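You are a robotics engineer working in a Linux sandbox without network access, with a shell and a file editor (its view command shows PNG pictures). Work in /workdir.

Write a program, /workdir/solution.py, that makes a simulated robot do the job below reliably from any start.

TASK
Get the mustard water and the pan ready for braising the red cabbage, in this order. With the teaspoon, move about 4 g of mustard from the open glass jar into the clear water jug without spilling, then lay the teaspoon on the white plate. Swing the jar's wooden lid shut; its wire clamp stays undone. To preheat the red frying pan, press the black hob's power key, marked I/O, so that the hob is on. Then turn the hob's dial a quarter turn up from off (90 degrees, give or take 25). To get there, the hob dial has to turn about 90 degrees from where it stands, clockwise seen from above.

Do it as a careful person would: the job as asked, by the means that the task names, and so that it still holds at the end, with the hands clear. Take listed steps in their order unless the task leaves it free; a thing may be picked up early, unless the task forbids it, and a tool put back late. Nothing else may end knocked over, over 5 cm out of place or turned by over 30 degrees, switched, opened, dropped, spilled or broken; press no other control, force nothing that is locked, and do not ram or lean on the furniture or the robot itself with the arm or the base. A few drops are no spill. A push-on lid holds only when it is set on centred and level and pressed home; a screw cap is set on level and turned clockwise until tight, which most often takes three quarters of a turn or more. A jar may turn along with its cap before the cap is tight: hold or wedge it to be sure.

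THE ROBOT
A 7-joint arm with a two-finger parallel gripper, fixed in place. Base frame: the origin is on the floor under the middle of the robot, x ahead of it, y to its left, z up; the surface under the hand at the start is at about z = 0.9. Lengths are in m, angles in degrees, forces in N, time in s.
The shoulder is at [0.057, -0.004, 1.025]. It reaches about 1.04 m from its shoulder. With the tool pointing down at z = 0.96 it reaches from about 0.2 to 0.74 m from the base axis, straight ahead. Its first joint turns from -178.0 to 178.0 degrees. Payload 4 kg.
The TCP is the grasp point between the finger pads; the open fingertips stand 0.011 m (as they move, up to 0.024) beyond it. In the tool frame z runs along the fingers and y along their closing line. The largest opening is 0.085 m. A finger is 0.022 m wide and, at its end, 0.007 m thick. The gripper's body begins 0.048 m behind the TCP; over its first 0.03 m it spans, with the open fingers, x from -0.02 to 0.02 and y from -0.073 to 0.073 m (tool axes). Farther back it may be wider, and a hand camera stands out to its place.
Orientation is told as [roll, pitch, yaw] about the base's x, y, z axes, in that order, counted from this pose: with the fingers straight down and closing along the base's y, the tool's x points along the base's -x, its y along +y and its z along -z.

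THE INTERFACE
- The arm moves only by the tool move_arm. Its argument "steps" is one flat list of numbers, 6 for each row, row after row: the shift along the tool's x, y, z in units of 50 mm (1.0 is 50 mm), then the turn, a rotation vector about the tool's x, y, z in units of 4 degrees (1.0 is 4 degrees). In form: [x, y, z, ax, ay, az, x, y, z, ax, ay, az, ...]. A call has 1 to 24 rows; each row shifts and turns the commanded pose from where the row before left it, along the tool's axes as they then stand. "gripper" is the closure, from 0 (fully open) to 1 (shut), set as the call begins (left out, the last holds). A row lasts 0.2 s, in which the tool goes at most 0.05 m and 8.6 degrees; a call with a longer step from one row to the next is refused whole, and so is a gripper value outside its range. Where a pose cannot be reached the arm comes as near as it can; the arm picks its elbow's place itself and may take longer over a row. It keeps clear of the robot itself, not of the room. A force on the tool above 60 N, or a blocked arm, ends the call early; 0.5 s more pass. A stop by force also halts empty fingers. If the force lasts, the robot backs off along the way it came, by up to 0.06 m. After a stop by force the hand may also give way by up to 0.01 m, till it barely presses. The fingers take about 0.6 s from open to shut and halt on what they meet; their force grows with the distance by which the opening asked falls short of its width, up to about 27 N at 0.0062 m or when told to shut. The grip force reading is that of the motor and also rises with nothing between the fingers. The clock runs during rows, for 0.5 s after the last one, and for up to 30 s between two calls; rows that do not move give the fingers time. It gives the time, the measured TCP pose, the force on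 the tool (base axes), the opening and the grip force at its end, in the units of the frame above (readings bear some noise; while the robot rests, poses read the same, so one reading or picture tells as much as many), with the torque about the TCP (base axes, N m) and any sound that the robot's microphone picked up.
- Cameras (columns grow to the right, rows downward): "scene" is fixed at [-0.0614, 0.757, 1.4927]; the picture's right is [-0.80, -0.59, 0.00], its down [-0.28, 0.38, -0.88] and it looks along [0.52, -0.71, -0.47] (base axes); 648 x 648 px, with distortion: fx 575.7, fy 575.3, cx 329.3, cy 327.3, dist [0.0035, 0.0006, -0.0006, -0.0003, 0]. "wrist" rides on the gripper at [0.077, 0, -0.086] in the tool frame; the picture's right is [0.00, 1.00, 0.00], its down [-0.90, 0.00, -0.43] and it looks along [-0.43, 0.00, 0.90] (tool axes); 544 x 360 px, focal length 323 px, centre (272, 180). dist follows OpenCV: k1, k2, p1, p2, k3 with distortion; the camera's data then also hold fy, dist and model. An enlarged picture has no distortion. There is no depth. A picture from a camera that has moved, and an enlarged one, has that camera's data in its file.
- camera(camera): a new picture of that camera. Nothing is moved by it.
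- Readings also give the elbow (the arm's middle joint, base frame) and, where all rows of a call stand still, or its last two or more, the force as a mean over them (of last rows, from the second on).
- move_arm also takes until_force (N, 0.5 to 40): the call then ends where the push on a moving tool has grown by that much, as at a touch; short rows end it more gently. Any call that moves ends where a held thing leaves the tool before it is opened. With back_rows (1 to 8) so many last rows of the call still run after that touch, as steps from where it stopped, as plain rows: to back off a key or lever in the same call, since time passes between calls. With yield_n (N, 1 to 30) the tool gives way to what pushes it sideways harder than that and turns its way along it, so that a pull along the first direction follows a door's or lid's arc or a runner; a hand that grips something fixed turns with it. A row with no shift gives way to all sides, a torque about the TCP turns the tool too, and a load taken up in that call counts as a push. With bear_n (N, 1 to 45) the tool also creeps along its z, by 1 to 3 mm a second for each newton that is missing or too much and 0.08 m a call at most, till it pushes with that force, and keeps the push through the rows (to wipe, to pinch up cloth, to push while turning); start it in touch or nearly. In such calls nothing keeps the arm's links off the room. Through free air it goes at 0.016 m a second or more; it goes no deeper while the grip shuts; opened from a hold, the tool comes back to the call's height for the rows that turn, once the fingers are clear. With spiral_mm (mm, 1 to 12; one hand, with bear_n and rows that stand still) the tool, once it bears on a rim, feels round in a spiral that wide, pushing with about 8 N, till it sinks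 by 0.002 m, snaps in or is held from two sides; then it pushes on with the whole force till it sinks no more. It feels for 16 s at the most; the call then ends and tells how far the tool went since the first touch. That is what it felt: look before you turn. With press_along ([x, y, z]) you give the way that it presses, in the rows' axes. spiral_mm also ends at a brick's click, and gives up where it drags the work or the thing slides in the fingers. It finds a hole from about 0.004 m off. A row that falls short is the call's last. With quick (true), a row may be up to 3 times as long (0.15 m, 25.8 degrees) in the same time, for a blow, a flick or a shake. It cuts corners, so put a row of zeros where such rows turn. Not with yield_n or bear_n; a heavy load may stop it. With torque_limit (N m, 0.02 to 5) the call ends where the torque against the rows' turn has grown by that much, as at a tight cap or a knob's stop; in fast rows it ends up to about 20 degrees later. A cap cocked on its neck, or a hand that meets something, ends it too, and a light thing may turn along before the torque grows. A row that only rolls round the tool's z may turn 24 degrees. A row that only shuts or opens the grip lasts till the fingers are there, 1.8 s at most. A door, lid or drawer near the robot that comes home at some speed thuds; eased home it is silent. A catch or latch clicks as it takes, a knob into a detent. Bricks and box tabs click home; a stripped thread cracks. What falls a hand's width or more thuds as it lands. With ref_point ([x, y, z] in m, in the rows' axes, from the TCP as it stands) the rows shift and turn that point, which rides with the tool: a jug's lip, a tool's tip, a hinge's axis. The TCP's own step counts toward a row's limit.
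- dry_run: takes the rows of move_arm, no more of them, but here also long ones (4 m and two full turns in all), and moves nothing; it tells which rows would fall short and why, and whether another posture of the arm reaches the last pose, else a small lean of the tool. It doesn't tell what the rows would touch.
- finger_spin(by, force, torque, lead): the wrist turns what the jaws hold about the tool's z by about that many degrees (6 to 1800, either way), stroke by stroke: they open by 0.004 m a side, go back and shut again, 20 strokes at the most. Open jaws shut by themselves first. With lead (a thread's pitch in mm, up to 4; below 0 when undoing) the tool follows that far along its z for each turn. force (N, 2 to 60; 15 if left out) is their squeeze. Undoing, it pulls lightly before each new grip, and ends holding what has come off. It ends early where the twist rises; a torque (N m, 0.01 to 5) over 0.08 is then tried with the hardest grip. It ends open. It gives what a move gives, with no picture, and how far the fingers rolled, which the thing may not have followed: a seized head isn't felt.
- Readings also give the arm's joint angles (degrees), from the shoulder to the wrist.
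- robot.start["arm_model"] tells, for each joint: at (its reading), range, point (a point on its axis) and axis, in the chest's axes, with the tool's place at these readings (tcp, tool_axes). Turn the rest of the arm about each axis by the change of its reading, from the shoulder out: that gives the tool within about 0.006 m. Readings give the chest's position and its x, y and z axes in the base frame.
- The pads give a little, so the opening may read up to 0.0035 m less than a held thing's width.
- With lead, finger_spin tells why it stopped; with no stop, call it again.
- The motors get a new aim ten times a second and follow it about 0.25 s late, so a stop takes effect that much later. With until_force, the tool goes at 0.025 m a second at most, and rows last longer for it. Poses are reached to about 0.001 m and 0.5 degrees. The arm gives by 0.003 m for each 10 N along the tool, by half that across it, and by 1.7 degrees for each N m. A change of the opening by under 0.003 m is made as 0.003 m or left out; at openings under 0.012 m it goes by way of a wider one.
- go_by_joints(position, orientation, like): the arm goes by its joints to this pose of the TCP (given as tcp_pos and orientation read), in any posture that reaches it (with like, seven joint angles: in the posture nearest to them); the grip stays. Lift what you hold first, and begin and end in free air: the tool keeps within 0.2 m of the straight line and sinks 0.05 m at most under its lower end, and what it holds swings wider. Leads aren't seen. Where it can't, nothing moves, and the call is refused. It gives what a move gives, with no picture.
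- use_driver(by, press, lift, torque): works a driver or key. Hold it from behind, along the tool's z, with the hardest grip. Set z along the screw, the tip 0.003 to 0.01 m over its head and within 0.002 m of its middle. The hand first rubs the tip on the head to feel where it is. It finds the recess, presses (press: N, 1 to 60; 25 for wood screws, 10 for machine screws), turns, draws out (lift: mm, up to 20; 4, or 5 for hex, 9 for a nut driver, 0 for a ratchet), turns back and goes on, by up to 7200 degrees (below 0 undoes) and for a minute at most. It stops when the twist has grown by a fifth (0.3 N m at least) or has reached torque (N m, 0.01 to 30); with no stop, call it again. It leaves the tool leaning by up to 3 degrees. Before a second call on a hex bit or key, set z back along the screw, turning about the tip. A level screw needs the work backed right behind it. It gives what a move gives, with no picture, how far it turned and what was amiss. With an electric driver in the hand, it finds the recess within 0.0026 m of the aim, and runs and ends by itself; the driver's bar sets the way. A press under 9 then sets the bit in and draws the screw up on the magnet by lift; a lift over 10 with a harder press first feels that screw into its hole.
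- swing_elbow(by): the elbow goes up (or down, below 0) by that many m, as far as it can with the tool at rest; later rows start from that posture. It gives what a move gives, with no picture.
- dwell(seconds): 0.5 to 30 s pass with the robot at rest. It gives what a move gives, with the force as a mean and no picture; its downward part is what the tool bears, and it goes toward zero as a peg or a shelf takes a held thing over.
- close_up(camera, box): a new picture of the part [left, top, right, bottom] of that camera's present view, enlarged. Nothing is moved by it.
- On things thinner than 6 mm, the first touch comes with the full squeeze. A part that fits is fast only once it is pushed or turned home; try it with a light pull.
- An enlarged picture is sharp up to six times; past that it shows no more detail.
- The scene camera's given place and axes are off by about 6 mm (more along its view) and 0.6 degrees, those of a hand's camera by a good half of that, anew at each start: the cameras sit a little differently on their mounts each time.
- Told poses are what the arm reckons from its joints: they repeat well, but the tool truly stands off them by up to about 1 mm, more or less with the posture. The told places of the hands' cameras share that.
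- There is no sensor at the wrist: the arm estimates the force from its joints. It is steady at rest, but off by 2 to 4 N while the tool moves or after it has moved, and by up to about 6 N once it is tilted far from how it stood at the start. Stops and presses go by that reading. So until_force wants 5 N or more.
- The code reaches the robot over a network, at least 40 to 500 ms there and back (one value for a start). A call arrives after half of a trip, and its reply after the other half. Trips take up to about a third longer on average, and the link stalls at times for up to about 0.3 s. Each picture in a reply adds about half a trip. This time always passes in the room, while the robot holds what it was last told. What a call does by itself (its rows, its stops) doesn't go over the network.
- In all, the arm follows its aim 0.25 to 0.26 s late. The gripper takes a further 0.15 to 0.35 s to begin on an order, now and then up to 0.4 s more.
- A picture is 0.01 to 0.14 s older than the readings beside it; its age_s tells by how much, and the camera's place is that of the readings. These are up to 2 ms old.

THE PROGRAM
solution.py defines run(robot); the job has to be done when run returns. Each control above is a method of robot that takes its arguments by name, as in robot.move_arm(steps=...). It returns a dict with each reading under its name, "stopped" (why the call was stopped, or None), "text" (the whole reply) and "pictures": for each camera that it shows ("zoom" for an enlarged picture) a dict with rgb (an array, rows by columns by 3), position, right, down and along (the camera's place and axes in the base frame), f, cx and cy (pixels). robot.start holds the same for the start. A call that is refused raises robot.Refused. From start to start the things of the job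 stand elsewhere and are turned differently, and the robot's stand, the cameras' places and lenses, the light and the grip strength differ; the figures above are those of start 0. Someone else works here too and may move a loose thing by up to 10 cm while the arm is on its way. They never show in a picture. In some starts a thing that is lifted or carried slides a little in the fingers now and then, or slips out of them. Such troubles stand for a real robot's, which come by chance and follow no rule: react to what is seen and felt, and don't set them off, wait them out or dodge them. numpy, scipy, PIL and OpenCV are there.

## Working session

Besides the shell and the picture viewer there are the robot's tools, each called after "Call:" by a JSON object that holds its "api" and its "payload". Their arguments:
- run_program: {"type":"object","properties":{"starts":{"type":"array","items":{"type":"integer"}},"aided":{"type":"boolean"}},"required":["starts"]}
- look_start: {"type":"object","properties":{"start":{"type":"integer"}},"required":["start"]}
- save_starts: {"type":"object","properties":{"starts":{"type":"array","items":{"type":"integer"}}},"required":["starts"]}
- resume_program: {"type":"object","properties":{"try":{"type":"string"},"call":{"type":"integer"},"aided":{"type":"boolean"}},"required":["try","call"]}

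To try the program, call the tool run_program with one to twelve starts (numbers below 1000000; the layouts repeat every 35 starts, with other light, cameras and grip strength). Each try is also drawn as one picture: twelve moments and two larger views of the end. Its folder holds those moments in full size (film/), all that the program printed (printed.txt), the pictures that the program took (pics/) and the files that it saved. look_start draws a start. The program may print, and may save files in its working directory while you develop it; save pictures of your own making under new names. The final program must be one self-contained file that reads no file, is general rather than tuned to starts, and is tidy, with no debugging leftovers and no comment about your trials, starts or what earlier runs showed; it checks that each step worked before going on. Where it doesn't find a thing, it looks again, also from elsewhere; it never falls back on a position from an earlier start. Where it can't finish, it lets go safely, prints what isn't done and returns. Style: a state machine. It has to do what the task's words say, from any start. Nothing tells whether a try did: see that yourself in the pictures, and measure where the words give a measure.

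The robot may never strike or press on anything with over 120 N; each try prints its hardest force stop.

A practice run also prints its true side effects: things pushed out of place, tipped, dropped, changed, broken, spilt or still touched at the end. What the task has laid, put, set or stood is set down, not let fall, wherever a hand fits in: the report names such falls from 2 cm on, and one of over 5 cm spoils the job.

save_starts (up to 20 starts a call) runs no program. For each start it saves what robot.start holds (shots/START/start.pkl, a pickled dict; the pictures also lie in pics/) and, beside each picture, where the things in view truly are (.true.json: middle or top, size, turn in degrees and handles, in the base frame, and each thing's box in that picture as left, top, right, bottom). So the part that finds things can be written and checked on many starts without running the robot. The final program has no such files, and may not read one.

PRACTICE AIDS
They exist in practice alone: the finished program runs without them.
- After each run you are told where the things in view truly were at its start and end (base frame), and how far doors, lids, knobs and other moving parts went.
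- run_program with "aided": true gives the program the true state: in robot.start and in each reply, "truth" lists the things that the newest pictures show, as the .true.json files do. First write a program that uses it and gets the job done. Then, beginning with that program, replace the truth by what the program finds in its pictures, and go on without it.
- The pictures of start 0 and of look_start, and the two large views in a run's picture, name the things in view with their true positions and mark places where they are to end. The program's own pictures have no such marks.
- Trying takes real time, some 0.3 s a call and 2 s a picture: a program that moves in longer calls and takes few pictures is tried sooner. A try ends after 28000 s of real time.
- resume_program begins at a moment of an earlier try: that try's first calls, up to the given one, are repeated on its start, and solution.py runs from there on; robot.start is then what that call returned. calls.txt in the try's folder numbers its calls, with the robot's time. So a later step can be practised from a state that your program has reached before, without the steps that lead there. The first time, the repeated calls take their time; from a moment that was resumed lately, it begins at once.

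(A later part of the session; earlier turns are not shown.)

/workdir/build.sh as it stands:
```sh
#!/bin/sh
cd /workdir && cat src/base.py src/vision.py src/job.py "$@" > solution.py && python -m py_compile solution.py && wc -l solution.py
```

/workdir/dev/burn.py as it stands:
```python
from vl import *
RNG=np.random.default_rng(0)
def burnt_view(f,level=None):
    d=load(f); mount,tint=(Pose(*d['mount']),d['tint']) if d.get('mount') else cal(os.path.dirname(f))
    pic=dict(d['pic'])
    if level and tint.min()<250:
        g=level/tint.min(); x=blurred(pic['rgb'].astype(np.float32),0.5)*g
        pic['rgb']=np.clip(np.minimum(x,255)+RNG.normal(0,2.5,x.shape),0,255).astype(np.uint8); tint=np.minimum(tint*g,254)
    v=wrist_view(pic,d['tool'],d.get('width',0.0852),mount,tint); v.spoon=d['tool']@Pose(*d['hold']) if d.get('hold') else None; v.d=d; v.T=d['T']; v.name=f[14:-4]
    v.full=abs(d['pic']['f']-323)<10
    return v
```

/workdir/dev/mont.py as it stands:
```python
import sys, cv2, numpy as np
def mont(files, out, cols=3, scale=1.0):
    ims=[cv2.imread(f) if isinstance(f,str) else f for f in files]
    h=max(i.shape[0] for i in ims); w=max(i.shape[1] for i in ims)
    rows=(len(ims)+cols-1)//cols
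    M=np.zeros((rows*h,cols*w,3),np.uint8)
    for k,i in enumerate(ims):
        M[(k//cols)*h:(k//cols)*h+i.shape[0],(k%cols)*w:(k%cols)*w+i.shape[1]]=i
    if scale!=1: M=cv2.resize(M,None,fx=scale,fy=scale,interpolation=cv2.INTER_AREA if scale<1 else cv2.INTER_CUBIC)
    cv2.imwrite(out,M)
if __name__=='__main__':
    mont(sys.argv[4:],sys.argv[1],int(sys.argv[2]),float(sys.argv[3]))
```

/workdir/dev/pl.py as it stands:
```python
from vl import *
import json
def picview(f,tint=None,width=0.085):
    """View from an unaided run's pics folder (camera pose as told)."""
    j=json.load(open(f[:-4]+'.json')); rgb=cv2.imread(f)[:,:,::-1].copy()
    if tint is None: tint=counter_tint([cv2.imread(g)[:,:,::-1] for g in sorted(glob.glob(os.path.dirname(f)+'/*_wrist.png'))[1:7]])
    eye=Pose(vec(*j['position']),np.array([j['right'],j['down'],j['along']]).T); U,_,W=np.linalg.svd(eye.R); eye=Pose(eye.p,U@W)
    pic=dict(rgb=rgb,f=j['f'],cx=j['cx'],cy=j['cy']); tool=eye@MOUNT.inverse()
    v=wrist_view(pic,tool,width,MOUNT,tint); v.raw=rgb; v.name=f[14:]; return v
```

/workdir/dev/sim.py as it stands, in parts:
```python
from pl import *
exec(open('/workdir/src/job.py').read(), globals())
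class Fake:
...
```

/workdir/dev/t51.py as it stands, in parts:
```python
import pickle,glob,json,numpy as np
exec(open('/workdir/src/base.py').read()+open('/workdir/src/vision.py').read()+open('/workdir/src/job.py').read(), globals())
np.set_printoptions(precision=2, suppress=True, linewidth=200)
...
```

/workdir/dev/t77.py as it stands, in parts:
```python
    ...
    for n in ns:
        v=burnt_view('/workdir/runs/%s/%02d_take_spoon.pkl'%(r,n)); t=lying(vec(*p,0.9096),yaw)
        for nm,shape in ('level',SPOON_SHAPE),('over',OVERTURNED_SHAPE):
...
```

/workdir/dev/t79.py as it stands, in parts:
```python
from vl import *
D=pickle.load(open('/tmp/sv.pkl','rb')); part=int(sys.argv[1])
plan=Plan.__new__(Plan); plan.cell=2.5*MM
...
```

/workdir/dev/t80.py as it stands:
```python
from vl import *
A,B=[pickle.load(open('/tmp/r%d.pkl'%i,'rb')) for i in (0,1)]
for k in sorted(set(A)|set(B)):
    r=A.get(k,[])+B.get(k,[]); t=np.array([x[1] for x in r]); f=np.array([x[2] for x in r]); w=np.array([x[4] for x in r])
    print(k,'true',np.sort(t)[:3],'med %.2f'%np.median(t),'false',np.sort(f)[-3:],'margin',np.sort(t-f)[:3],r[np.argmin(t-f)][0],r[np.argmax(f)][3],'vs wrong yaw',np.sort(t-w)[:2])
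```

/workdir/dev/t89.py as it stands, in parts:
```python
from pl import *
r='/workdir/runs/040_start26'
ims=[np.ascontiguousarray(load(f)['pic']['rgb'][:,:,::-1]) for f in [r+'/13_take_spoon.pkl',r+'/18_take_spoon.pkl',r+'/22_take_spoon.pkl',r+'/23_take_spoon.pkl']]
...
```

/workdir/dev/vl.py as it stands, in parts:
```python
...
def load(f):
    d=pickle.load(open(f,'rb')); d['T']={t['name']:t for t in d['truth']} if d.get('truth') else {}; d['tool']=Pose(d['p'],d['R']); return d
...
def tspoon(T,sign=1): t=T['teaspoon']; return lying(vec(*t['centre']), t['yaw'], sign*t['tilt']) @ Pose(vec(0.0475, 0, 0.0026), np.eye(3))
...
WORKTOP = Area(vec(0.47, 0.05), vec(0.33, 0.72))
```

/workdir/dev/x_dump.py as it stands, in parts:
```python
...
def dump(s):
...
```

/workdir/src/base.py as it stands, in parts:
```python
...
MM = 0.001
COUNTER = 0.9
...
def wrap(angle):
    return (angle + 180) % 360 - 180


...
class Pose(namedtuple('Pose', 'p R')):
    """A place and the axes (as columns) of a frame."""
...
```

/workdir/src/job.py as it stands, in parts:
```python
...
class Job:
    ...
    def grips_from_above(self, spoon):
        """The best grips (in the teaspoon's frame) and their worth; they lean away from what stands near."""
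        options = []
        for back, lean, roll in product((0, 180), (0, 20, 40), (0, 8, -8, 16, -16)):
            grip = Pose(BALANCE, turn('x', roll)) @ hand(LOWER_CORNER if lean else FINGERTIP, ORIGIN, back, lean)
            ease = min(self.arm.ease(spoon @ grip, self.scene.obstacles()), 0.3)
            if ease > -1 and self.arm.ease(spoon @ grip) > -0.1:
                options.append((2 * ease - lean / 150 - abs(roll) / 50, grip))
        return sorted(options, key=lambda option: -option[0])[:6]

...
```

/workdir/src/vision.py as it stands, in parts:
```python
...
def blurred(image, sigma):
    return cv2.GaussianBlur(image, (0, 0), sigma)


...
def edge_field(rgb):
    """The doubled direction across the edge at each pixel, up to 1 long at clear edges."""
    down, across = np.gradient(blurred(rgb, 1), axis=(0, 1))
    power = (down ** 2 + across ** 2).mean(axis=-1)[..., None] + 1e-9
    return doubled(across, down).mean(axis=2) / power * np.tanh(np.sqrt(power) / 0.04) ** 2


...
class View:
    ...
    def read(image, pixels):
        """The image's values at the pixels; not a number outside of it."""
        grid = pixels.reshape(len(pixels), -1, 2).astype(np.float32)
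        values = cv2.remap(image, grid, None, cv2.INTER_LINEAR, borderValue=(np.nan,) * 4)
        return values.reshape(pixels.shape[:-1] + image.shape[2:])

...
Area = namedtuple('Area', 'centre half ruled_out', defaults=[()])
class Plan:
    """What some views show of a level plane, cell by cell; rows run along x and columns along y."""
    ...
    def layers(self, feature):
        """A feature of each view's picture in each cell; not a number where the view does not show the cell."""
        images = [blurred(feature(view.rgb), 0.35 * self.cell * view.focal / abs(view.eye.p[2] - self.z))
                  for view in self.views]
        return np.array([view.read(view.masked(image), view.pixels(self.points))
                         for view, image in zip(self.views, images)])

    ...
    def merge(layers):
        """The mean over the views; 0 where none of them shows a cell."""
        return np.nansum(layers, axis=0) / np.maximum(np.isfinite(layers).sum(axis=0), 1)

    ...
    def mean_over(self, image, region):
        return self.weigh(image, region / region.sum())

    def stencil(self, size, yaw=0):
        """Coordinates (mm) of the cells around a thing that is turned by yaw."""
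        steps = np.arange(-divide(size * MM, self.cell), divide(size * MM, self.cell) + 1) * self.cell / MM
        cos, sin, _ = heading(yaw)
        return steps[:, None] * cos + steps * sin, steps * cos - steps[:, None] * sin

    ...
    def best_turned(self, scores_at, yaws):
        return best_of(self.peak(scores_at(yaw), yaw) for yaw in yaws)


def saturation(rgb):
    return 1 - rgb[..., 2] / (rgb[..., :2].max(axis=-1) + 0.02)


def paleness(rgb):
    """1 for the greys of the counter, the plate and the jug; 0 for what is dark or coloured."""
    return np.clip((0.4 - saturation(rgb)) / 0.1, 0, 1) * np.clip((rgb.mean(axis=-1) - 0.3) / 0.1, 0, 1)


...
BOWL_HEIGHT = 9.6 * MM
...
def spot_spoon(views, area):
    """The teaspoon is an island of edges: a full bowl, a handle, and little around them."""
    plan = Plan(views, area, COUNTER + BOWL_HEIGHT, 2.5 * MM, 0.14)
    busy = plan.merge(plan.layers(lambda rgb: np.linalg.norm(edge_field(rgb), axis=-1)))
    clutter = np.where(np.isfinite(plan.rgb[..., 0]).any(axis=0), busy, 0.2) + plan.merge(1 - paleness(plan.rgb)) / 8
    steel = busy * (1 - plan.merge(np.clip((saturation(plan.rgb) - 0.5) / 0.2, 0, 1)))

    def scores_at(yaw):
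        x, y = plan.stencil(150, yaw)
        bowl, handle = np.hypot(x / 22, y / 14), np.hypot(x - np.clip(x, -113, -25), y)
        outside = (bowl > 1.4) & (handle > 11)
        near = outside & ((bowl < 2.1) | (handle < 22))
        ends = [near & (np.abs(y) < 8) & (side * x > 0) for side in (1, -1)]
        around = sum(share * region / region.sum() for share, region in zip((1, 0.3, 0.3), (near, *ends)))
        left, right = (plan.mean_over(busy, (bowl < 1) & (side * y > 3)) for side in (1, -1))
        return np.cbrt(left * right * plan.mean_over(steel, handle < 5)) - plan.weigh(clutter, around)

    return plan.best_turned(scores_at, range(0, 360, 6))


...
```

View /workdir/view/a.png

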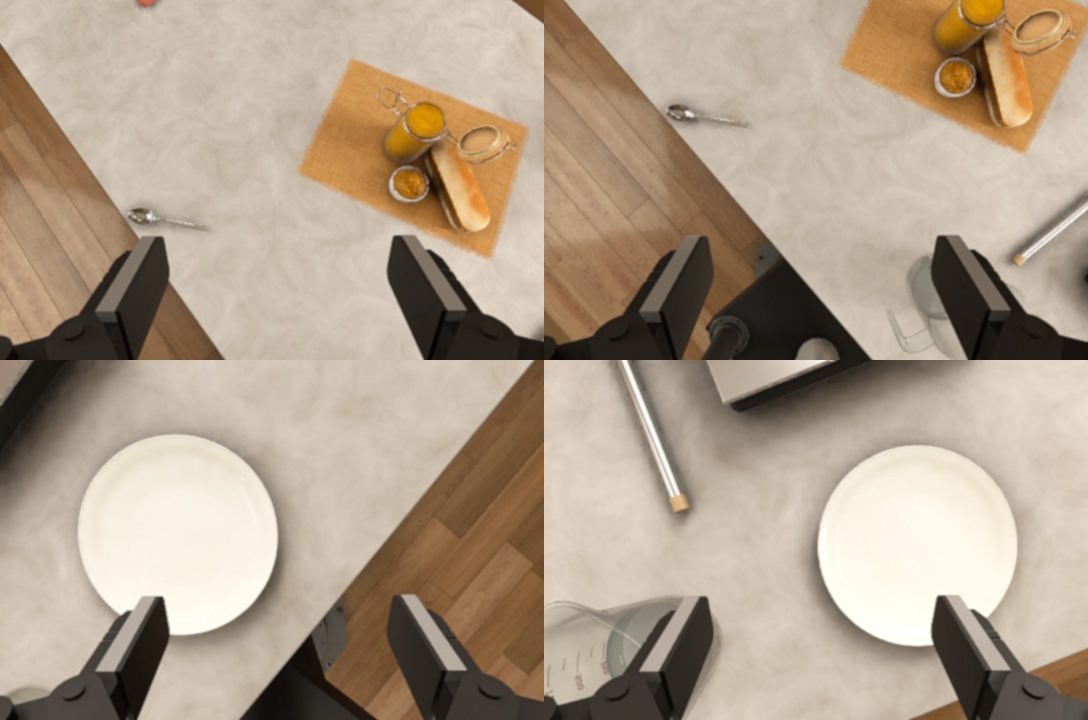

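```bash
cd /workdir/dev && cat > t90.py <<'EOF'
from pl import *
from burn import burnt_view
D=pickle.load(open('/tmp/sv.pkl','rb')); D=[d for d in D if not d['name'].startswith('040')]
r='/workdir/runs/040_start26'
def make(name,kind,vs,t):
    area=WORKTOP if kind=='survey' else Area(t.p,0.18)
    plan = Plan(vs, area, COUNTER + BOWL_HEIGHT, 2.5 * MM, 0.14)
    L=dict(busy=plan.layers(lambda rgb: np.linalg.norm(edge_field(rgb), axis=-1)),field=plan.layers(edge_field))
    busy=plan.merge(L['busy']); tang={}
    for sg in 2,3.5:
        co=np.array([np.linalg.norm(blurred(np.nan_to_num(x),sg),axis=-1) for x in L['field']]); bb=np.array([blurred(np.nan_to_num(x),sg) for x in L['busy']])
        tang[sg]=plan.merge(np.where(np.isfinite(L['busy']),bb-co,np.nan)).astype(np.float32)
    return dict(name=name,kind=kind,t=tuple(t),busy=busy.astype(np.float32),tang=tang,seen=np.isfinite(plan.rgb[...,0]).any(axis=0),unpale=plan.merge(1 - paleness(plan.rgb)).astype(np.float32),sat=plan.merge(np.clip((saturation(plan.rgb) - 0.5) / 0.2, 0, 1)).astype(np.float32),points=plan.points.astype(np.float32),searched=plan.searched)
for nm,rng in ('040_26b',range(13,19)),('040_26c',range(26,34)):
    vs=[burnt_view(r+'/%02d_take_spoon.pkl'%k) for k in rng]; D.append(make(nm,'survey',vs,tspoon(vs[-1].T)))
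v=burnt_view(r+'/34_take_spoon.pkl'); D.append(make('040_26h','hover',[v],tspoon(v.T)))
v=burnt_view('/workdir/runs/040_start27/10_take_spoon.pkl'); D.append(make('040_27h','hover',[v],tspoon(v.T)))
pickle.dump(D,open('/tmp/sv.pkl','wb')); print(len(D))
EOF
python t90.py; cat > t91.py <<'EOF'
from vl import *
D=pickle.load(open('/tmp/sv.pkl','rb')); part=int(sys.argv[1])
plan=Plan.__new__(Plan); plan.cell=2.5*MM
res={}
for d in D[part::2]:
    t=Pose(*d['t']); busy=d['busy']; clutter=np.where(d['seen'],busy,0.2)+d['unpale']/8; steel=busy*(1-d['sat'])
    near_t=np.hypot(*(d['points'][...,:2]-t.p[:2]).transpose(2,0,1)); best={}
    for yaw in range(0,360,6):
        x, y = plan.stencil(150, yaw)
        bowl, handle = np.hypot(x / 22, y / 14), np.hypot(x - np.clip(x, -113, -25), y)
        outside = (bowl > 1.4) & (handle > 11); near = outside & ((bowl < 2.1) | (handle < 22))
        M=lambda im,r: np.maximum(plan.mean_over(im,r),0)
        left, right = (M(busy, (bowl < 1) & (side * y > 3)) for side in (1, -1))
        h=M(steel, handle < 5); tg=M(d['tang'][3.5],bowl<1)
        tip,end=(M(clutter,near & (np.abs(y) < 8) & (side * x > 0)) for side in (1, -1))
        bl,br=(M(clutter,near&(x>-25)&(side*y>0)) for side in (1,-1)); hl,hr=(M(clutter,near&(x<=-25)&(side*y>0)) for side in (1,-1))
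        S=np.sort([tip,end,bl,br,hl,hr],axis=0)
        lrh=np.cbrt(left*right*h); th=np.sqrt(1.5*tg*h); lrth=np.cbrt(np.sqrt(left*right)*1.5*tg*h)
        C={'all':S.mean(0)*1.6,'b4':S[:4].mean(0)*2,'b5':S[:5].mean(0)*1.6,'h+minb':(hl+hr)*0.6+0.4*np.minimum(bl,br)+0.3*np.minimum(tip,end),'h':(hl+hr)*0.8, 'maxh':np.maximum(hl,hr)+0.5*np.minimum(bl,br)}
        V={a+' '+b:A-B for a,A in (('lrh',lrh),('th',th),('lrth',lrth)) for b,B in C.items()}
        for k,s in V.items():
            s=np.where(d['searched'],s,-9); b=best.setdefault(k,[-9,-9,None,-9])
            if abs(wrap(yaw-t.yaw))<10: b[0]=max(b[0],s[near_t<0.012].max())
            else: b[3]=max(b[3],s[near_t<0.13].max())
            f=np.where(near_t>0.13,s,-9)
            if f.max()>b[1]: b[1]=f.max(); b[2]=d['points'].reshape(-1,3)[f.argmax()][:2]
    for k,b in best.items(): res.setdefault((d['kind'],k),[]).append((d['name'],*b))
pickle.dump(res,open('/tmp/r%d.pkl'%part,'wb'))
EOF
(OMP_NUM_THREADS=1 python t91.py 0 &); OMP_NUM_THREADS=1 python t91.py 1; sleep 30; python t80.py | cut -c1-190
```

```text
71
('hover', 'lrh all') true [0.39 0.49 0.49] med 0.53 false [0.14 0.14 0.15] margin [0.29 0.36 0.37] 040_26h [0.19 0.32] vs wrong yaw [0.11 0.13]
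('hover', 'lrh b4') true [0.5  0.51 0.51] med 0.55 false [0.2  0.2  0.21] margin [0.3  0.33 0.34] 030_start111 [0.48 0.43] vs wrong yaw [0.04 0.06]
('hover', 'lrh b5') true [0.46 0.5  0.5 ] med 0.55 false [0.17 0.17 0.17] margin [0.34 0.34 0.37] 030_start111 [0.48 0.43] vs wrong yaw [0.08 0.11]
('hover', 'lrh h') true [0.49 0.49 0.49] med 0.54 false [0.2  0.2  0.22] margin [0.33 0.34 0.34] 035_start116 [0.18 0.32] vs wrong yaw [0.14 0.15]
('hover', 'lrh h+minb') true [0.47 0.48 0.49] med 0.53 false [0.13 0.13 0.16] margin [0.36 0.38 0.39] 030_start111 [0.18 0.32] vs wrong yaw [0.13 0.14]
('hover', 'lrh maxh') true [0.47 0.48 0.49] med 0.53 false [0.15 0.17 0.19] margin [0.36 0.37 0.38] 030_start109 [0.19 0.7 ] vs wrong yaw [0.15 0.15]
('hover', 'lrth all') true [0.33 0.41 0.41] med 0.47 false [0.08 0.08 0.11] margin [0.29 0.33 0.36] 040_26h [0.19 0.32] vs wrong yaw [0.1  0.12]
('hover', 'lrth b4') true [0.42 0.43 0.44] med 0.49 false [0.17 0.17 0.18] margin [0.26 0.3  0.31] 030_start111 [0.48 0.43] vs wrong yaw [0.03 0.04]
('hover', 'lrth b5') true [0.42 0.42 0.43] med 0.49 false [0.13 0.13 0.13] margin [0.29 0.34 0.34] 030_start111 [0.48 0.43] vs wrong yaw [0.06 0.09]
('hover', 'lrth h') true [0.41 0.41 0.42] med 0.49 false [0.13 0.16 0.17] margin [0.29 0.3  0.33] 035_start116 [0.19 0.31] vs wrong yaw [0.11 0.13]
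('hover', 'lrth h+minb') true [0.39 0.4  0.42] med 0.47 false [0.08 0.09 0.12] margin [0.32 0.36 0.37] 030_start111 [0.19 0.31] vs wrong yaw [0.12 0.12]
('hover', 'lrth maxh') true [0.4  0.4  0.41] med 0.47 false [0.09 0.09 0.1 ] margin [0.35 0.37 0.37] 030_start111 [0.19 0.5 ] vs wrong yaw [0.12 0.13]
('hover', 'th all') true [0.28 0.33 0.34] med 0.42 false [0.08 0.08 0.1 ] margin [0.23 0.26 0.31] 040_26h [0.19 0.32] vs wrong yaw [0.09 0.11]
('hover', 'th b4') true [0.35 0.36 0.36] med 0.44 false [0.16 0.16 0.17] margin [0.2  0.25 0.25] 030_start111 [0.49 0.43] vs wrong yaw [0.04 0.05]
('hover', 'th b5') true [0.35 0.35 0.36] med 0.44 false [0.13 0.13 0.14] margin [0.23 0.27 0.28] 030_start111 [0.24 0.32] vs wrong yaw [0.06 0.09]
('hover', 'th h') true [0.33 0.34 0.36] med 0.43 false [0.15 0.15 0.17] margin [0.26 0.28 0.29] 030_start111 [0.19 0.31] vs wrong yaw [0.11 0.11]
('hover', 'th h+minb') true [0.32 0.33 0.34] med 0.41 false [0.09 0.09 0.11] margin [0.24 0.29 0.31] 030_start111 [0.19 0.31] vs wrong yaw [0.1 0.1]
('hover', 'th maxh') true [0.32 0.34 0.34] med 0.42 false [0.1  0.1  0.11] margin [0.29 0.32 0.32] 030_start111 [0.19 0.31] vs wrong yaw [0.09 0.1 ]
('survey', 'lr t h') true [0.23 0.24 0.36] med 0.45 false [0.28 0.29 0.31] margin [-0.01 -0.    0.09] 037_start26 [ 0.76 -0.46] vs wrong yaw [-0.    0.01]
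('survey', 'lr t h-c2') true [0.25 0.26 0.35] med 0.43 false [0.31 0.31 0.32] margin [-0.05 -0.04  0.08] 039_start26 [ 0.76 -0.62] vs wrong yaw [-0.02  0.01]
('survey', 'lrh all') true [0.28 0.44 0.45] med 0.51 false [0.34 0.35 0.38] margin [-0.06  0.1   0.11] 040_26b [ 0.7  -0.51] vs wrong yaw [0.01 0.09]
('survey', 'lrh b4') true [0.41 0.48 0.49] med 0.55 false [0.53 0.58 0.6 ] margin [-0.18 -0.12 -0.03] 040_26b [ 0.75 -0.61] vs wrong yaw [0.01 0.06]
('survey', 'lrh b5') true [0.38 0.48 0.49] med 0.55 false [0.46 0.49 0.49] margin [-0.11  0.    0.06] 040_26b [ 0.76 -0.62] vs wrong yaw [0.03 0.06]
('survey', 'lrh h') true [0.45 0.51 0.51] med 0.52 false [0.45 0.45 0.54] margin [0.03 0.05 0.11] 037_start25 [ 0.7  -0.51] vs wrong yaw [0.06 0.07]
('survey', 'lrh h+minb') true [0.41 0.42 0.48] med 0.50 false [0.34 0.35 0.46] margin [0.07 0.08 0.12] 037_start25 [ 0.73 -0.51] vs wrong yaw [0.03 0.04]
('survey', 'lrh maxh') true [0.43 0.44 0.48] med 0.49 false [0.37 0.37 0.45] margin [0.07 0.1  0.11] 037_start25 [ 0.71 -0.51] vs wrong yaw [0.03 0.04]
('survey', 'lrth all') true [0.22 0.38 0.38] med 0.44 false [0.23 0.24 0.28] margin [-0.    0.15  0.15] 040_26b [ 0.79 -0.53] vs wrong yaw [0.01 0.09]
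('survey', 'lrth b4') true [0.34 0.42 0.43] med 0.51 false [0.42 0.43 0.43] margin [-0.09 -0.01  0.05] 040_26b [ 0.76 -0.62] vs wrong yaw [0.   0.07]
('survey', 'lrth b5') true [0.32 0.42 0.43] med 0.50 false [0.35 0.36 0.38] margin [-0.06  0.07  0.11] 040_26b [ 0.76 -0.62] vs wrong yaw [0.02 0.07]
('survey', 'lrth h') true [0.39 0.41 0.44] med 0.44 false [0.34 0.35 0.43] margin [0.07 0.09 0.1 ] 037_start23 [ 0.64 -0.47] vs wrong yaw [0.06 0.06]
('survey', 'lrth h+minb') true [0.35 0.36 0.42] med 0.44 false [0.27 0.28 0.3 ] margin [0.08 0.09 0.13] 040_26b [ 0.72 -0.51] vs wrong yaw [0.04 0.07]
('survey', 'lrth maxh') true [0.36 0.37 0.41] med 0.44 false [0.25 0.28 0.35] margin [0.12 0.13 0.13] 037_start23 [ 0.7  -0.52] vs wrong yaw [0.04 0.06]
('survey', 'old') true [0.31 0.33 0.43] med 0.52 false [0.38 0.46 0.47] margin [-0.02 -0.01  0.09] 039_start26 [ 0.76 -0.46] vs wrong yaw [0.01 0.01]
('survey', 't t h-c2') true [0.18 0.19 0.27] med 0.36 false [0.23 0.24 0.24] margin [-0.03 -0.03  0.07] 037_start26 [ 0.79 -0.43] vs wrong yaw [-0.02 -0.01]
('survey', 't*h') true [0.17 0.17 0.28] med 0.39 false [0.21 0.22 0.22] margin [0.01 0.01 0.06] 039_start26 [ 0.63 -0.58] vs wrong yaw [0.01 0.01]
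('survey', 't*h-c2') true [0.18 0.19 0.28] med 0.37 false [0.27 0.27 0.27] margin [-0.08 -0.07  0.04] 039_start26 [ 0.76 -0.62] vs wrong yaw [-0.05 -0.02]
('survey', 'th all') true [0.15 0.3  0.33] med 0.38 false [0.16 0.17 0.24] margin [-0.01  0.14  0.15] 040_26b [ 0.79 -0.53] vs wrong yaw [0.   0.08]
('survey', 'th b4') true [0.27 0.35 0.36] med 0.44 false [0.36 0.36 0.37] margin [-0.1   0.    0.04] 040_26b [ 0.77 -0.63] vs wrong yaw [0.01 0.05]
('survey', 'th b5') true [0.25 0.34 0.38] med 0.42 false [0.32 0.32 0.32] margin [-0.07  0.05  0.06] 040_26b [ 0.75 -0.63] vs wrong yaw [0.04 0.07]
('survey', 'th h') true [0.3  0.33 0.36] med 0.40 false [0.3  0.33 0.36] margin [0.03 0.07 0.09] 037_start21 [ 0.7  -0.52] vs wrong yaw [0.02 0.04]
('survey', 'th h+minb') true [0.28 0.28 0.36] med 0.36 false [0.26 0.29 0.31] margin [0.05 0.09 0.12] 037_start21 [ 0.73 -0.47] vs wrong yaw [0.04 0.05]
('survey', 'th maxh') true [0.28 0.3  0.35] med 0.36 false [0.29 0.33 0.36] margin [0.03 0.05 0.14] 037_start21 [ 0.7  -0.52] vs wrong yaw [0.04 0.04]
```

```bash
cd /workdir/dev && sleep 45; pgrep -f t91.py; python t80.py | grep "minb\|maxh\|lrh all" | cut -c1-190
```

```text
10709
('hover', 'lrh all') true [0.39 0.49 0.49] med 0.53 false [0.14 0.14 0.15] margin [0.29 0.36 0.37] 040_26h [0.19 0.32] vs wrong yaw [0.11 0.13]
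('hover', 'lrh h+minb') true [0.47 0.48 0.49] med 0.53 false [0.13 0.13 0.16] margin [0.36 0.38 0.39] 030_start111 [0.18 0.32] vs wrong yaw [0.13 0.14]
('hover', 'lrh maxh') true [0.47 0.48 0.49] med 0.53 false [0.15 0.17 0.19] margin [0.36 0.37 0.38] 030_start109 [0.19 0.7 ] vs wrong yaw [0.15 0.15]
('hover', 'lrth h+minb') true [0.39 0.4  0.42] med 0.47 false [0.08 0.09 0.12] margin [0.32 0.36 0.37] 030_start111 [0.19 0.31] vs wrong yaw [0.12 0.12]
('hover', 'lrth maxh') true [0.4  0.4  0.41] med 0.47 false [0.09 0.09 0.1 ] margin [0.35 0.37 0.37] 030_start111 [0.19 0.5 ] vs wrong yaw [0.12 0.13]
('hover', 'th h+minb') true [0.32 0.33 0.34] med 0.41 false [0.09 0.09 0.11] margin [0.24 0.29 0.31] 030_start111 [0.19 0.31] vs wrong yaw [0.1 0.1]
('hover', 'th maxh') true [0.32 0.34 0.34] med 0.42 false [0.1  0.1  0.11] margin [0.29 0.32 0.32] 030_start111 [0.19 0.31] vs wrong yaw [0.09 0.1 ]
('survey', 'lrh all') true [0.28 0.44 0.45] med 0.51 false [0.34 0.35 0.38] margin [-0.06  0.1   0.11] 040_26b [ 0.7  -0.51] vs wrong yaw [0.01 0.09]
('survey', 'lrh h+minb') true [0.41 0.42 0.48] med 0.50 false [0.34 0.35 0.46] margin [0.07 0.08 0.12] 037_start25 [ 0.73 -0.51] vs wrong yaw [0.03 0.04]
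('survey', 'lrh maxh') true [0.43 0.44 0.48] med 0.49 false [0.37 0.37 0.45] margin [0.07 0.1  0.11] 037_start25 [ 0.71 -0.51] vs wrong yaw [0.03 0.04]
('survey', 'lrth h+minb') true [0.35 0.36 0.42] med 0.44 false [0.27 0.28 0.3 ] margin [0.08 0.09 0.13] 040_26b [ 0.72 -0.51] vs wrong yaw [0.04 0.07]
('survey', 'lrth maxh') true [0.36 0.37 0.41] med 0.44 false [0.25 0.28 0.35] margin [0.12 0.13 0.13] 037_start23 [ 0.7  -0.52] vs wrong yaw [0.04 0.06]
('survey', 'th h+minb') true [0.28 0.28 0.36] med 0.36 false [0.26 0.29 0.31] margin [0.05 0.09 0.12] 037_start21 [ 0.73 -0.47] vs wrong yaw [0.04 0.05]
('survey', 'th maxh') true [0.28 0.3  0.35] med 0.36 false [0.29 0.33 0.36] margin [0.03 0.05 0.14] 037_start21 [ 0.7  -0.52] vs wrong yaw [0.04 0.04]
```

```bash
cd /workdir/dev && while pgrep -f t91.py >/dev/null; do sleep 3; done; python t80.py | grep "survey" | grep "minb\|maxh\|lrh all" | cut -c1-190
```

```text
('survey', 'lrh all') true [0.28 0.28 0.31] med 0.51 false [0.38 0.45 0.46] margin [-0.06 -0.04 -0.02] 040_26b [ 0.76 -0.46] vs wrong yaw [0.   0.01]
('survey', 'lrh h+minb') true [0.39 0.39 0.41] med 0.51 false [0.45 0.46 0.48] margin [-0.03  0.05  0.06] 027_start12 [ 0.71 -0.62] vs wrong yaw [-0.    0.03]
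('survey', 'lrh maxh') true [0.39 0.41 0.43] med 0.51 false [0.43 0.45 0.51] margin [-0.05  0.    0.07] 027_start12 [ 0.7  -0.62] vs wrong yaw [0.03 0.03]
('survey', 'lrth h+minb') true [0.31 0.34 0.35] med 0.44 false [0.31 0.32 0.36] margin [-0.02  0.08  0.08] 027_start12 [ 0.7  -0.62] vs wrong yaw [0.01 0.04]
('survey', 'lrth maxh') true [0.29 0.35 0.36] med 0.44 false [0.35 0.38 0.39] margin [-0.04  0.02  0.12] 027_start12 [ 0.7  -0.62] vs wrong yaw [-0.01  0.04]
('survey', 'th h+minb') true [0.26 0.27 0.28] med 0.38 false [0.29 0.31 0.36] margin [-0.1  -0.01  0.05] 027_start12 [ 0.69 -0.63] vs wrong yaw [0.04 0.04]
('survey', 'th maxh') true [0.25 0.26 0.28] med 0.38 false [0.36 0.37 0.38] margin [-0.12 -0.05  0.03] 027_start12 [ 0.7  -0.63] vs wrong yaw [0.03 0.03]
```

```bash
cd /workdir && python - <<'EOF'
s=open('src/vision.py').read()
old=s[s.index("        outside = (bowl > 1.4) & (handle > 11)\n"):s.index("    return plan.best_turned(scores_at, range(0, 360, 6))")]
new='''        near = (bowl > 1.4) & (handle > 11) & ((bowl < 2.1) | (handle < 22))

        def clearer_side(region, axis):
            return np.minimum(*(plan.mean_over(clutter, near & region & (side * axis > 0)) for side in (1, -1)))

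        left, right = (plan.mean_over(busy, (bowl < 1) & (side * y > 3)) for side in (1, -1))
        return (np.cbrt(left * right * plan.mean_over(steel, handle < 5))
                - 1.2 * plan.mean_over(clutter, near & (x <= -25))
                - 0.4 * clearer_side(x > -25, y) - 0.3 * clearer_side(np.abs(y) < 8, x))

'''
s=s.replace(old,new)
open('src/vision.py','w').write(s)
s=open('src/job.py').read()
s=s.replace("product((0, 180), (0, 20, 40), (0, 8, -8, 16, -16))","product((0, 180), (0, 20, 40), (0, 8, -8))").replace("abs(roll) / 50","abs(roll) / 25")
open('src/job.py','w').write(s)
EOF
cd dev; (python t87.py 0 150 > /tmp/a0.txt 2>&1 &); python t87.py 1 150 > /tmp/a1.txt 2>&1; sleep 25; cat /tmp/a0.txt /tmp/a1.txt
```

```text
27 ok 1 [0.43 0.24] jug 0.14 at -122 yaw -153 je 1.00 ['tilt 8 e -0.65 d 0.06 cl [28.16 43.94 71.14]'] 1.3s
9 ok 1 [0.35 0.23] jug 0.11 at -83 yaw -26 je 1.00 ['tilt 41 e -0.88 d 0.10 cl [  7.79  42.45 110.47]'] 0.6s
13 ok 1 [0.43 0.38] jug 0.15 at -125 yaw -12 je -0.15 ['tilt 40 e -0.42 d 0.10 cl [31.43 46.21 88.42]'] 1.4s
21 refused 1 [0.31 0.23] jug 0.14 at -59 yaw -134 je 9.00 [] 0.4s
25 refused 1 [0.38 0.31] jug 0.14 at -105 yaw -8 je 9.00 [] 0.8s
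3 refused 1 [0.29 0.22] jug 0.13 at -69 yaw 46 je 9.00 [] 0.4s
23 ok 1 [0.26 0.17] jug 0.17 at -74 yaw -127 je 1.00 ['tilt 8 e 0.10 d 0.15 cl [11.89 24.68 96.69]'] 2.2s
29 ok 1 [0.37 0.21] jug 0.13 at -104 yaw 154 je 1.00 ['tilt 41 e -0.86 d 0.11 cl [-6.74 -0.91 90.11]'] 0.7s
18 refused 1 [0.37 0.22] jug 0.13 at -100 yaw -140 je 9.00 [] 0.8s
14 refused 1 [0.23 0.18] jug 0.12 at -38 yaw 72 je 9.00 [] 0.3s
29 refused 1 [0.43 0.13] jug 0.10 at -150 yaw -82 je 9.00 [] 0.6s
Counter({('ok', 1): 121, ('ok', 0): 22, ('refused', 1): 6, ('ok', 2): 1}) [-6.74  7.79 11.89 14.37 15.09 15.75 16.6  18.28]
10 refused 1 [0.28 0.33] jug 0.13 at -75 yaw 64 je 9.00 [] 0.4s
13 refused 1 [0.38 0.36] jug 0.11 at -109 yaw 123 je 9.00 [] 0.4s
17 refused 1 [0.37 0.39] jug 0.12 at -140 yaw 113 je 9.00 [] 0.6s
28 ok 2 [0.24 0.26] jug 0.13 at -28 yaw 94 je 0.05 ['tilt 40 e -0.81 d 0.16 cl [-6.9  13.66 29.26]', 'tilt 0 e 1.00 d 0.03 cl [77.66 78.59 77.66]'] 2.4s
5 refused 1 [0.34 0.11] jug 0.12 at -81 yaw -155 je 9.00 [] 0.6s
4 refused 1 [0.25 0.27] jug 0.13 at -32 yaw 61 je 9.00 [] 0.3s
21 refused 1 [0.38 0.21] jug 0.11 at -86 yaw -153 je 9.00 [] 0.4s
23 refused 1 [0.41 0.03] jug 0.11 at -164 yaw -60 je 9.00 [] 0.5s
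27 refused 1 [0.42 0.21] jug 0.12 at -123 yaw 6 je 9.00 [] 0.7s
29 refused 1 [0.34 0.21] jug 0.13 at -91 yaw -0 je 9.00 [] 0.4s
3 refused 1 [0.4  0.21] jug 0.12 at -120 yaw -43 je 9.00 [] 0.4s
29 refused 1 [0.35 0.2 ] jug 0.12 at -99 yaw 153 je 9.00 [] 0.5s
Counter({('ok', 1): 116, ('ok', 0): 21, ('refused', 1): 11, ('ok', 2): 2}) [-6.9  14.79 16.54 17.47 17.87 18.58 19.09 19.29]
```

```bash
cd /workdir && sed -i 's/(0, 20, 40), (0, 8, -8))/(0, 20, 40), (0, 8, -8, 16, -16))/' src/job.py && cd dev; (python t87.py 0 150 > /tmp/a0.txt 2>&1 &); python t87.py 1 150 > /tmp/a1.txt 2>&1; sleep 25; cat /tmp/a0.txt /tmp/a1.txt | cut -c1-150; cd ..; ./build.sh dev/hook.py
```

```text
27 ok 1 [0.43 0.24] jug 0.14 at -122 yaw -153 je 1.00 ['tilt 8 e -0.65 d 0.06 cl [28.16 43.94 71.14]'] 2.1s
9 ok 1 [0.35 0.23] jug 0.11 at -83 yaw -26 je 1.00 ['tilt 43 e -0.72 d 0.10 cl [ 10.99  49.01 116.6 ]'] 0.8s
13 ok 1 [0.43 0.38] jug 0.15 at -125 yaw -12 je -0.15 ['tilt 40 e -0.42 d 0.10 cl [31.43 46.21 88.42]'] 1.9s
29 ok 1 [0.37 0.21] jug 0.13 at -104 yaw 154 je 1.00 ['tilt 43 e -0.57 d 0.11 cl [ -6.31   8.86 101.62]'] 1.1s
18 ok 1 [0.37 0.22] jug 0.13 at -100 yaw -140 je -0.20 ['tilt 43 e -0.06 d 0.11 cl [ 39.85  72.55 104.79]'] 1.6s
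14 refused 1 [0.23 0.18] jug 0.12 at -38 yaw 72 je 9.00 [] 0.2s
29 refused 1 [0.43 0.13] jug 0.10 at -150 yaw -82 je 9.00 [] 0.6s
Counter({('ok', 1): 125, ('ok', 0): 22, ('refused', 1): 2, ('ok', 2): 1}) [-6.31 10.99 14.37 15.75 18.28 18.4  18.85 19.7 ]
10 ok 1 [0.28 0.33] jug 0.13 at -75 yaw 64 je -0.21 ['tilt 25 e -0.76 d 0.11 cl [27.67 48.7  98.32]'] 0.8s
13 refused 1 [0.38 0.36] jug 0.11 at -109 yaw 123 je 9.00 [] 0.7s
17 refused 1 [0.37 0.39] jug 0.12 at -140 yaw 113 je 9.00 [] 0.8s
28 ok 2 [0.24 0.26] jug 0.13 at -28 yaw 94 je 0.05 ['tilt 40 e -0.81 d 0.16 cl [-6.9  13.66 29.26]', 'tilt 0 e 1.00 d 0.03 cl [77.66 78.59 77.66]'] 2.
5 ok 1 [0.34 0.11] jug 0.12 at -81 yaw -155 je 0.13 ['tilt 43 e -0.88 d 0.16 cl [ -4.76  16.01 119.8 ]'] 0.8s
4 ok 1 [0.25 0.27] jug 0.13 at -32 yaw 61 je -0.03 ['tilt 25 e -0.95 d 0.15 cl [24.37 29.92 84.06]'] 0.9s
21 refused 1 [0.38 0.21] jug 0.11 at -86 yaw -153 je 9.00 [] 0.3s
23 refused 1 [0.41 0.03] jug 0.11 at -164 yaw -60 je 9.00 [] 0.5s
27 refused 1 [0.42 0.21] jug 0.12 at -123 yaw 6 je 9.00 [] 1.1s
29 ok 1 [0.34 0.21] jug 0.13 at -91 yaw -0 je 1.00 ['tilt 43 e -0.96 d 0.11 cl [-6.39  1.59 76.61]'] 0.9s
29 ok 1 [0.35 0.2 ] jug 0.12 at -99 yaw 153 je 1.00 ['tilt 43 e -0.79 d 0.13 cl [ -6.87  17.85 124.61]'] 0.7s
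Counter({('ok', 1): 121, ('ok', 0): 21, ('refused', 1): 5, ('ok', 2): 3}) [-6.9  -6.87 -6.39 -4.76 14.34 15.91 17.47 18.58]
1603 solution.py
```

Call:
{"api": "run_program", "payload": {"starts": [26,27,97,61], "aided": true}}

```text
start 26: the program ran to its end; ended at 347 s after 170 calls; force stops 0; side effects: none; picture: runs/041_start26/film.png
truly, at the start (base frame, m): teaspoon middle [0.246, 0.509, 0.907], turned 129.0 degrees; clip-top mustard jar middle [0.65, 0.351, 0.957], turned -76.0 degrees; water jug middle [0.346, 0.049, 0.972], turned 167.0 degrees; side plate middle [0.362, -0.224, 0.91], turned 35.0 degrees; wooden jar lid middle [0.67, 0.272, 1.022], turned to 125.0 degrees (shut 0.0, open 125.0); hob power key middle [0.587, -0.145, 0.952], slid to -0.0 (shut 0.0, open 0.002); hob dial middle [0.587, -0.335, 0.965], turned to 0.0 degrees (shut 0.0, open 235.0); heap of mustard middle [0.595, 0.294, 0.927]; silicone turner middle [0.647, -0.015, 0.908], turned 180.0 degrees; little mustard dish middle [0.595, 0.293, 0.918], turned -92.0 degrees; hot dog bun middle [0.656, 0.24, 0.931]; frankfurter sausage middle [0.65, 0.247, 0.927]
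truly, at the end (base frame, m): teaspoon middle [0.363, -0.223, 0.913], turned 60.0 degrees; clip-top mustard jar middle [0.65, 0.351, 0.957], turned -76.0 degrees; water jug middle [0.346, 0.049, 0.972], turned 167.0 degrees; side plate middle [0.362, -0.224, 0.91], turned 35.0 degrees; wooden jar lid middle [0.65, 0.35, 1.022], turned to -0.0 degrees (shut 0.0, open 125.0); hob power key middle [0.587, -0.145, 0.952], slid to -0.0 (shut 0.0, open 0.002); hob dial middle [0.587, -0.335, 0.965], turned to 89.5 degrees (shut 0.0, open 235.0); red frying pan middle [0.746, -0.339, 0.995], turned -108.0 degrees; glass hob middle [0.735, -0.25, 0.926], turned -90.0 degrees; silicone turner middle [0.647, -0.015, 0.908], turned 180.0 degrees; red cabbage shred middle [0.913, -0.009, 0.954], turned -123.0 degrees
truly, parts that move: wooden jar lid turns from 0 (shut) to 125 (open) degrees: 125 at the start, -0 to 125 on the way, -0 at the end; hob power key slides from 0 (shut) to 2 (open) mm: -0 at the start, -0 to 0.8 on the way, -0 at the end; hob dial turns from 0 (shut) to 235 (open) degrees: 0 at the start, 0 to 89.5 on the way, 89.5 at the end; wire clamp lever turns from 0 (shut) to 155 (open) degrees: 155 at the start, 146.3 to 155 on the way, 146.3 at the end; wire clamp bow slides from 0 (shut) to 9 (open) mm: -0 at the start, -0 to -0 on the way, 0 at the end; wire clamp loop turns from 0 (shut) to 235 (open) degrees: 235 at the start, 235 to 235 on the way, 235 at the end
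reach_jar: the arm did not get there: stopped in row 10: the held thing left the tool; the commanded pose is now the measured one
All done.

start 27: the program ran to its end; ended at 323 s after 134 calls; force stops 0; side effects: none; picture: runs/041_start27/film.png
truly, at the start (base frame, m): teaspoon middle [0.423, 0.236, 0.907], turned -153.0 degrees; clip-top mustard jar middle [0.7, 0.301, 0.957], turned -76.0 degrees; water jug middle [0.367, 0.117, 0.972], turned 0.0 degrees; side plate middle [0.394, -0.221, 0.91], turned 8.0 degrees; wooden jar lid middle [0.72, 0.222, 1.022], turned to 125.0 degrees (shut 0.0, open 125.0); hob power key middle [0.637, -0.195, 0.952], slid to -0.0 (shut 0.0, open 0.002); hob dial middle [0.637, -0.385, 0.965], turned to 0.0 degrees (shut 0.0, open 235.0)
truly, at the end (base frame, m): teaspoon middle [0.393, -0.22, 0.913], turned 70.0 degrees; clip-top mustard jar middle [0.7, 0.301, 0.957], turned -76.0 degrees; water jug middle [0.367, 0.117, 0.972], turned 0.0 degrees; side plate middle [0.394, -0.221, 0.91], turned 8.0 degrees; wooden jar lid middle [0.7, 0.3, 1.021], turned to -0.0 degrees (shut 0.0, open 125.0); hob power key middle [0.637, -0.195, 0.952], slid to -0.0 (shut 0.0, open 0.002); hob dial middle [0.637, -0.385, 0.965], turned to 90.2 degrees (shut 0.0, open 235.0); red frying pan middle [0.796, -0.389, 0.995], turned -108.0 degrees; glass hob middle [0.785, -0.3, 0.926], turned -90.0 degrees; silicone turner middle [0.697, -0.065, 0.908], turned 180.0 degrees; red cabbage shred middle [0.963, -0.059, 0.954], turned -123.0 degrees
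truly, parts that move: wooden jar lid turns from 0 (shut) to 125 (open) degrees: 125 at the start, -0 to 125 on the way, -0 at the end; hob power key slides from 0 (shut) to 2 (open) mm: -0 at the start, -0 to 0.9 on the way, -0 at the end; hob dial turns from 0 (shut) to 235 (open) degrees: 0 at the start, 0 to 90.2 on the way, 90.2 at the end; wire clamp lever turns from 0 (shut) to 155 (open) degrees: 155 at the start, 153.4 to 155 on the way, 153.4 at the end; wire clamp loop turns from 0 (shut) to 235 (open) degrees: 235 at the start, 235 to 235 on the way, 235 at the end; wire clamp bow slides from 0 (shut) to 9 (open) mm: -0 at the start, -0 to -0 on the way, -0 at the end
All done.

start 97: the program ran to its end; ended at 283 s after 130 calls; force stops 0; side effects: none; picture: runs/041_start97/film.png
truly, at the start (base frame, m): teaspoon middle [0.423, 0.236, 0.907], turned -153.0 degrees; clip-top mustard jar middle [0.7, 0.301, 0.957], turned -76.0 degrees; water jug middle [0.367, 0.117, 0.972], turned 0.0 degrees; side plate middle [0.394, -0.221, 0.91], turned 8.0 degrees; wooden jar lid middle [0.72, 0.222, 1.022], turned to 125.0 degrees (shut 0.0, open 125.0); hob power key middle [0.637, -0.195, 0.952], slid to -0.0 (shut 0.0, open 0.002); hob dial middle [0.637, -0.385, 0.965], turned to 0.0 degrees (shut 0.0, open 235.0); silicone turner middle [0.697, -0.065, 0.908], turned -180.0 degrees
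truly, at the end (base frame, m): teaspoon middle [0.396, -0.22, 0.913], turned 60.0 degrees; clip-top mustard jar middle [0.7, 0.301, 0.957], turned -75.0 degrees; water jug middle [0.367, 0.117, 0.972], turned 0.0 degrees; side plate middle [0.394, -0.221, 0.91], turned 8.0 degrees; wooden jar lid middle [0.7, 0.3, 1.021], turned to -0.0 degrees (shut 0.0, open 125.0); hob power key middle [0.637, -0.195, 0.952], slid to -0.0 (shut 0.0, open 0.002); hob dial middle [0.637, -0.385, 0.965], turned to 89.6 degrees (shut 0.0, open 235.0); red frying pan middle [0.796, -0.389, 0.995], turned -108.0 degrees; glass hob middle [0.785, -0.3, 0.926], turned -90.0 degrees; silicone turner middle [0.697, -0.065, 0.908], turned -180.0 degrees; red cabbage shred middle [0.963, -0.059, 0.954], turned -123.0 degrees
truly, parts that move: wooden jar lid turns from 0 (shut) to 125 (open) degrees: 125 at the start, -0 to 125 on the way, -0 at the end; hob power key slides from 0 (shut) to 2 (open) mm: -0 at the start, -0 to 0.9 on the way, -0 at the end; hob dial turns from 0 (shut) to 235 (open) degrees: 0 at the start, 0 to 89.6 on the way, 89.6 at the end; wire clamp lever turns from 0 (shut) to 155 (open) degrees: 155 at the start, 153.8 to 155 on the way, 153.8 at the end; wire clamp loop turns from 0 (shut) to 235 (open) degrees: 235 at the start, 235 to 235 on the way, 235 at the end; wire clamp bow slides from 0 (shut) to 9 (open) mm: -0 at the start, -0 to -0 on the way, -0 at the end
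All done.

start 61: the program ran to its end; ended at 201 s after 113 calls; force stops 0; side effects: none; picture: runs/041_start61/film.png
truly, at the start (base frame, m): teaspoon middle [0.246, 0.509, 0.907], turned 129.0 degrees; clip-top mustard jar middle [0.65, 0.351, 0.957], turned -76.0 degrees; water jug middle [0.346, 0.049, 0.972], turned 167.0 degrees; side plate middle [0.362, -0.224, 0.91], turned 35.0 degrees; wooden jar lid middle [0.67, 0.272, 1.022], turned to 125.0 degrees (shut 0.0, open 125.0); hob power key middle [0.587, -0.145, 0.952], slid to -0.0 (shut 0.0, open 0.002); hob dial middle [0.587, -0.335, 0.965], turned to 0.0 degrees (shut 0.0, open 235.0); wire clamp lever middle [0.637, 0.401, 1.017], turned to 155.0 degrees (shut 0.0, open 155.0); wire clamp loop middle [0.634, 0.413, 1.006], turned to 235.0 degrees (shut 0.0, open 235.0); wire clamp bow middle [0.63, 0.427, 1.007], slid to -0.0 (shut 0.0, open 0.009); heap of mustard middle [0.595, 0.294, 0.927]; little mustard dish middle [0.595, 0.293, 0.918], turned -92.0 degrees; frankfurter sausage middle [0.65, 0.247, 0.927]; hot dog bun middle [0.656, 0.24, 0.931]; burlap cloth middle [0.664, 0.329, 0.901], its own corners [[0.467, 0.436, 0.901], [0.617, 0.109, 0.901], [0.862, 0.222, 0.901], [0.715, 0.55, 0.901]], 100% lying open
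truly, at the end (base frame, m): teaspoon middle [0.362, -0.224, 0.913], turned 60.0 degrees; clip-top mustard jar middle [0.65, 0.351, 0.957], turned -76.0 degrees; water jug middle [0.346, 0.049, 0.972], turned 167.0 degrees; side plate middle [0.362, -0.224, 0.91], turned 35.0 degrees; wooden jar lid middle [0.67, 0.272, 1.022], turned to 125.0 degrees (shut 0.0, open 125.0); hob power key middle [0.587, -0.145, 0.952], slid to -0.0 (shut 0.0, open 0.002); hob dial middle [0.587, -0.335, 0.965], turned to 0.0 degrees (shut 0.0, open 235.0); silicone turner middle [0.647, -0.015, 0.908], turned 180.0 degrees
truly, parts that move: wooden jar lid turns from 0 (shut) to 125 (open) degrees: 125 at the start, 125 to 125 on the way, 125 at the end; hob power key slides from 0 (shut) to 2 (open) mm: -0 at the start, -0 to -0 on the way, -0 at the end; hob dial turns from 0 (shut) to 235 (open) degrees: 0 at the start, 0 to 0 on the way, 0 at the end; wire clamp lever turns from 0 (shut) to 155 (open) degrees: 155 at the start, 154.3 to 155 on the way, 154.3 at the end; wire clamp loop turns from 0 (shut) to 235 (open) degrees: 235 at the start, 235 to 235 on the way, 235 at the end; wire clamp bow slides from 0 (shut) to 9 (open) mm: -0 at the start, -0 to -0 on the way, -0 at the end
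check_plate: the arm did not get there: it fell short
shut_lid: the arm did not get there: it fell short
shut_lid: the arm did not get there: it fell short
shut_lid: the arm did not get there: it fell short
shut_lid: the arm did not get there: it fell short
shut_lid: the arm did not get there: it fell short
shut_lid: the arm did not get there: it fell short
shut_lid: the arm did not get there: it fell short
shut_lid: the arm did not get there: it fell short
shut_lid: the arm did not get there: it fell short
shut_lid: the arm did not get there: it fell short
shut_lid: the arm did not get there: it fell short
shut_lid: the arm did not get there: it fell short
Not done: the jar is not shut; the hob is not on; the dial is not turned up.
```

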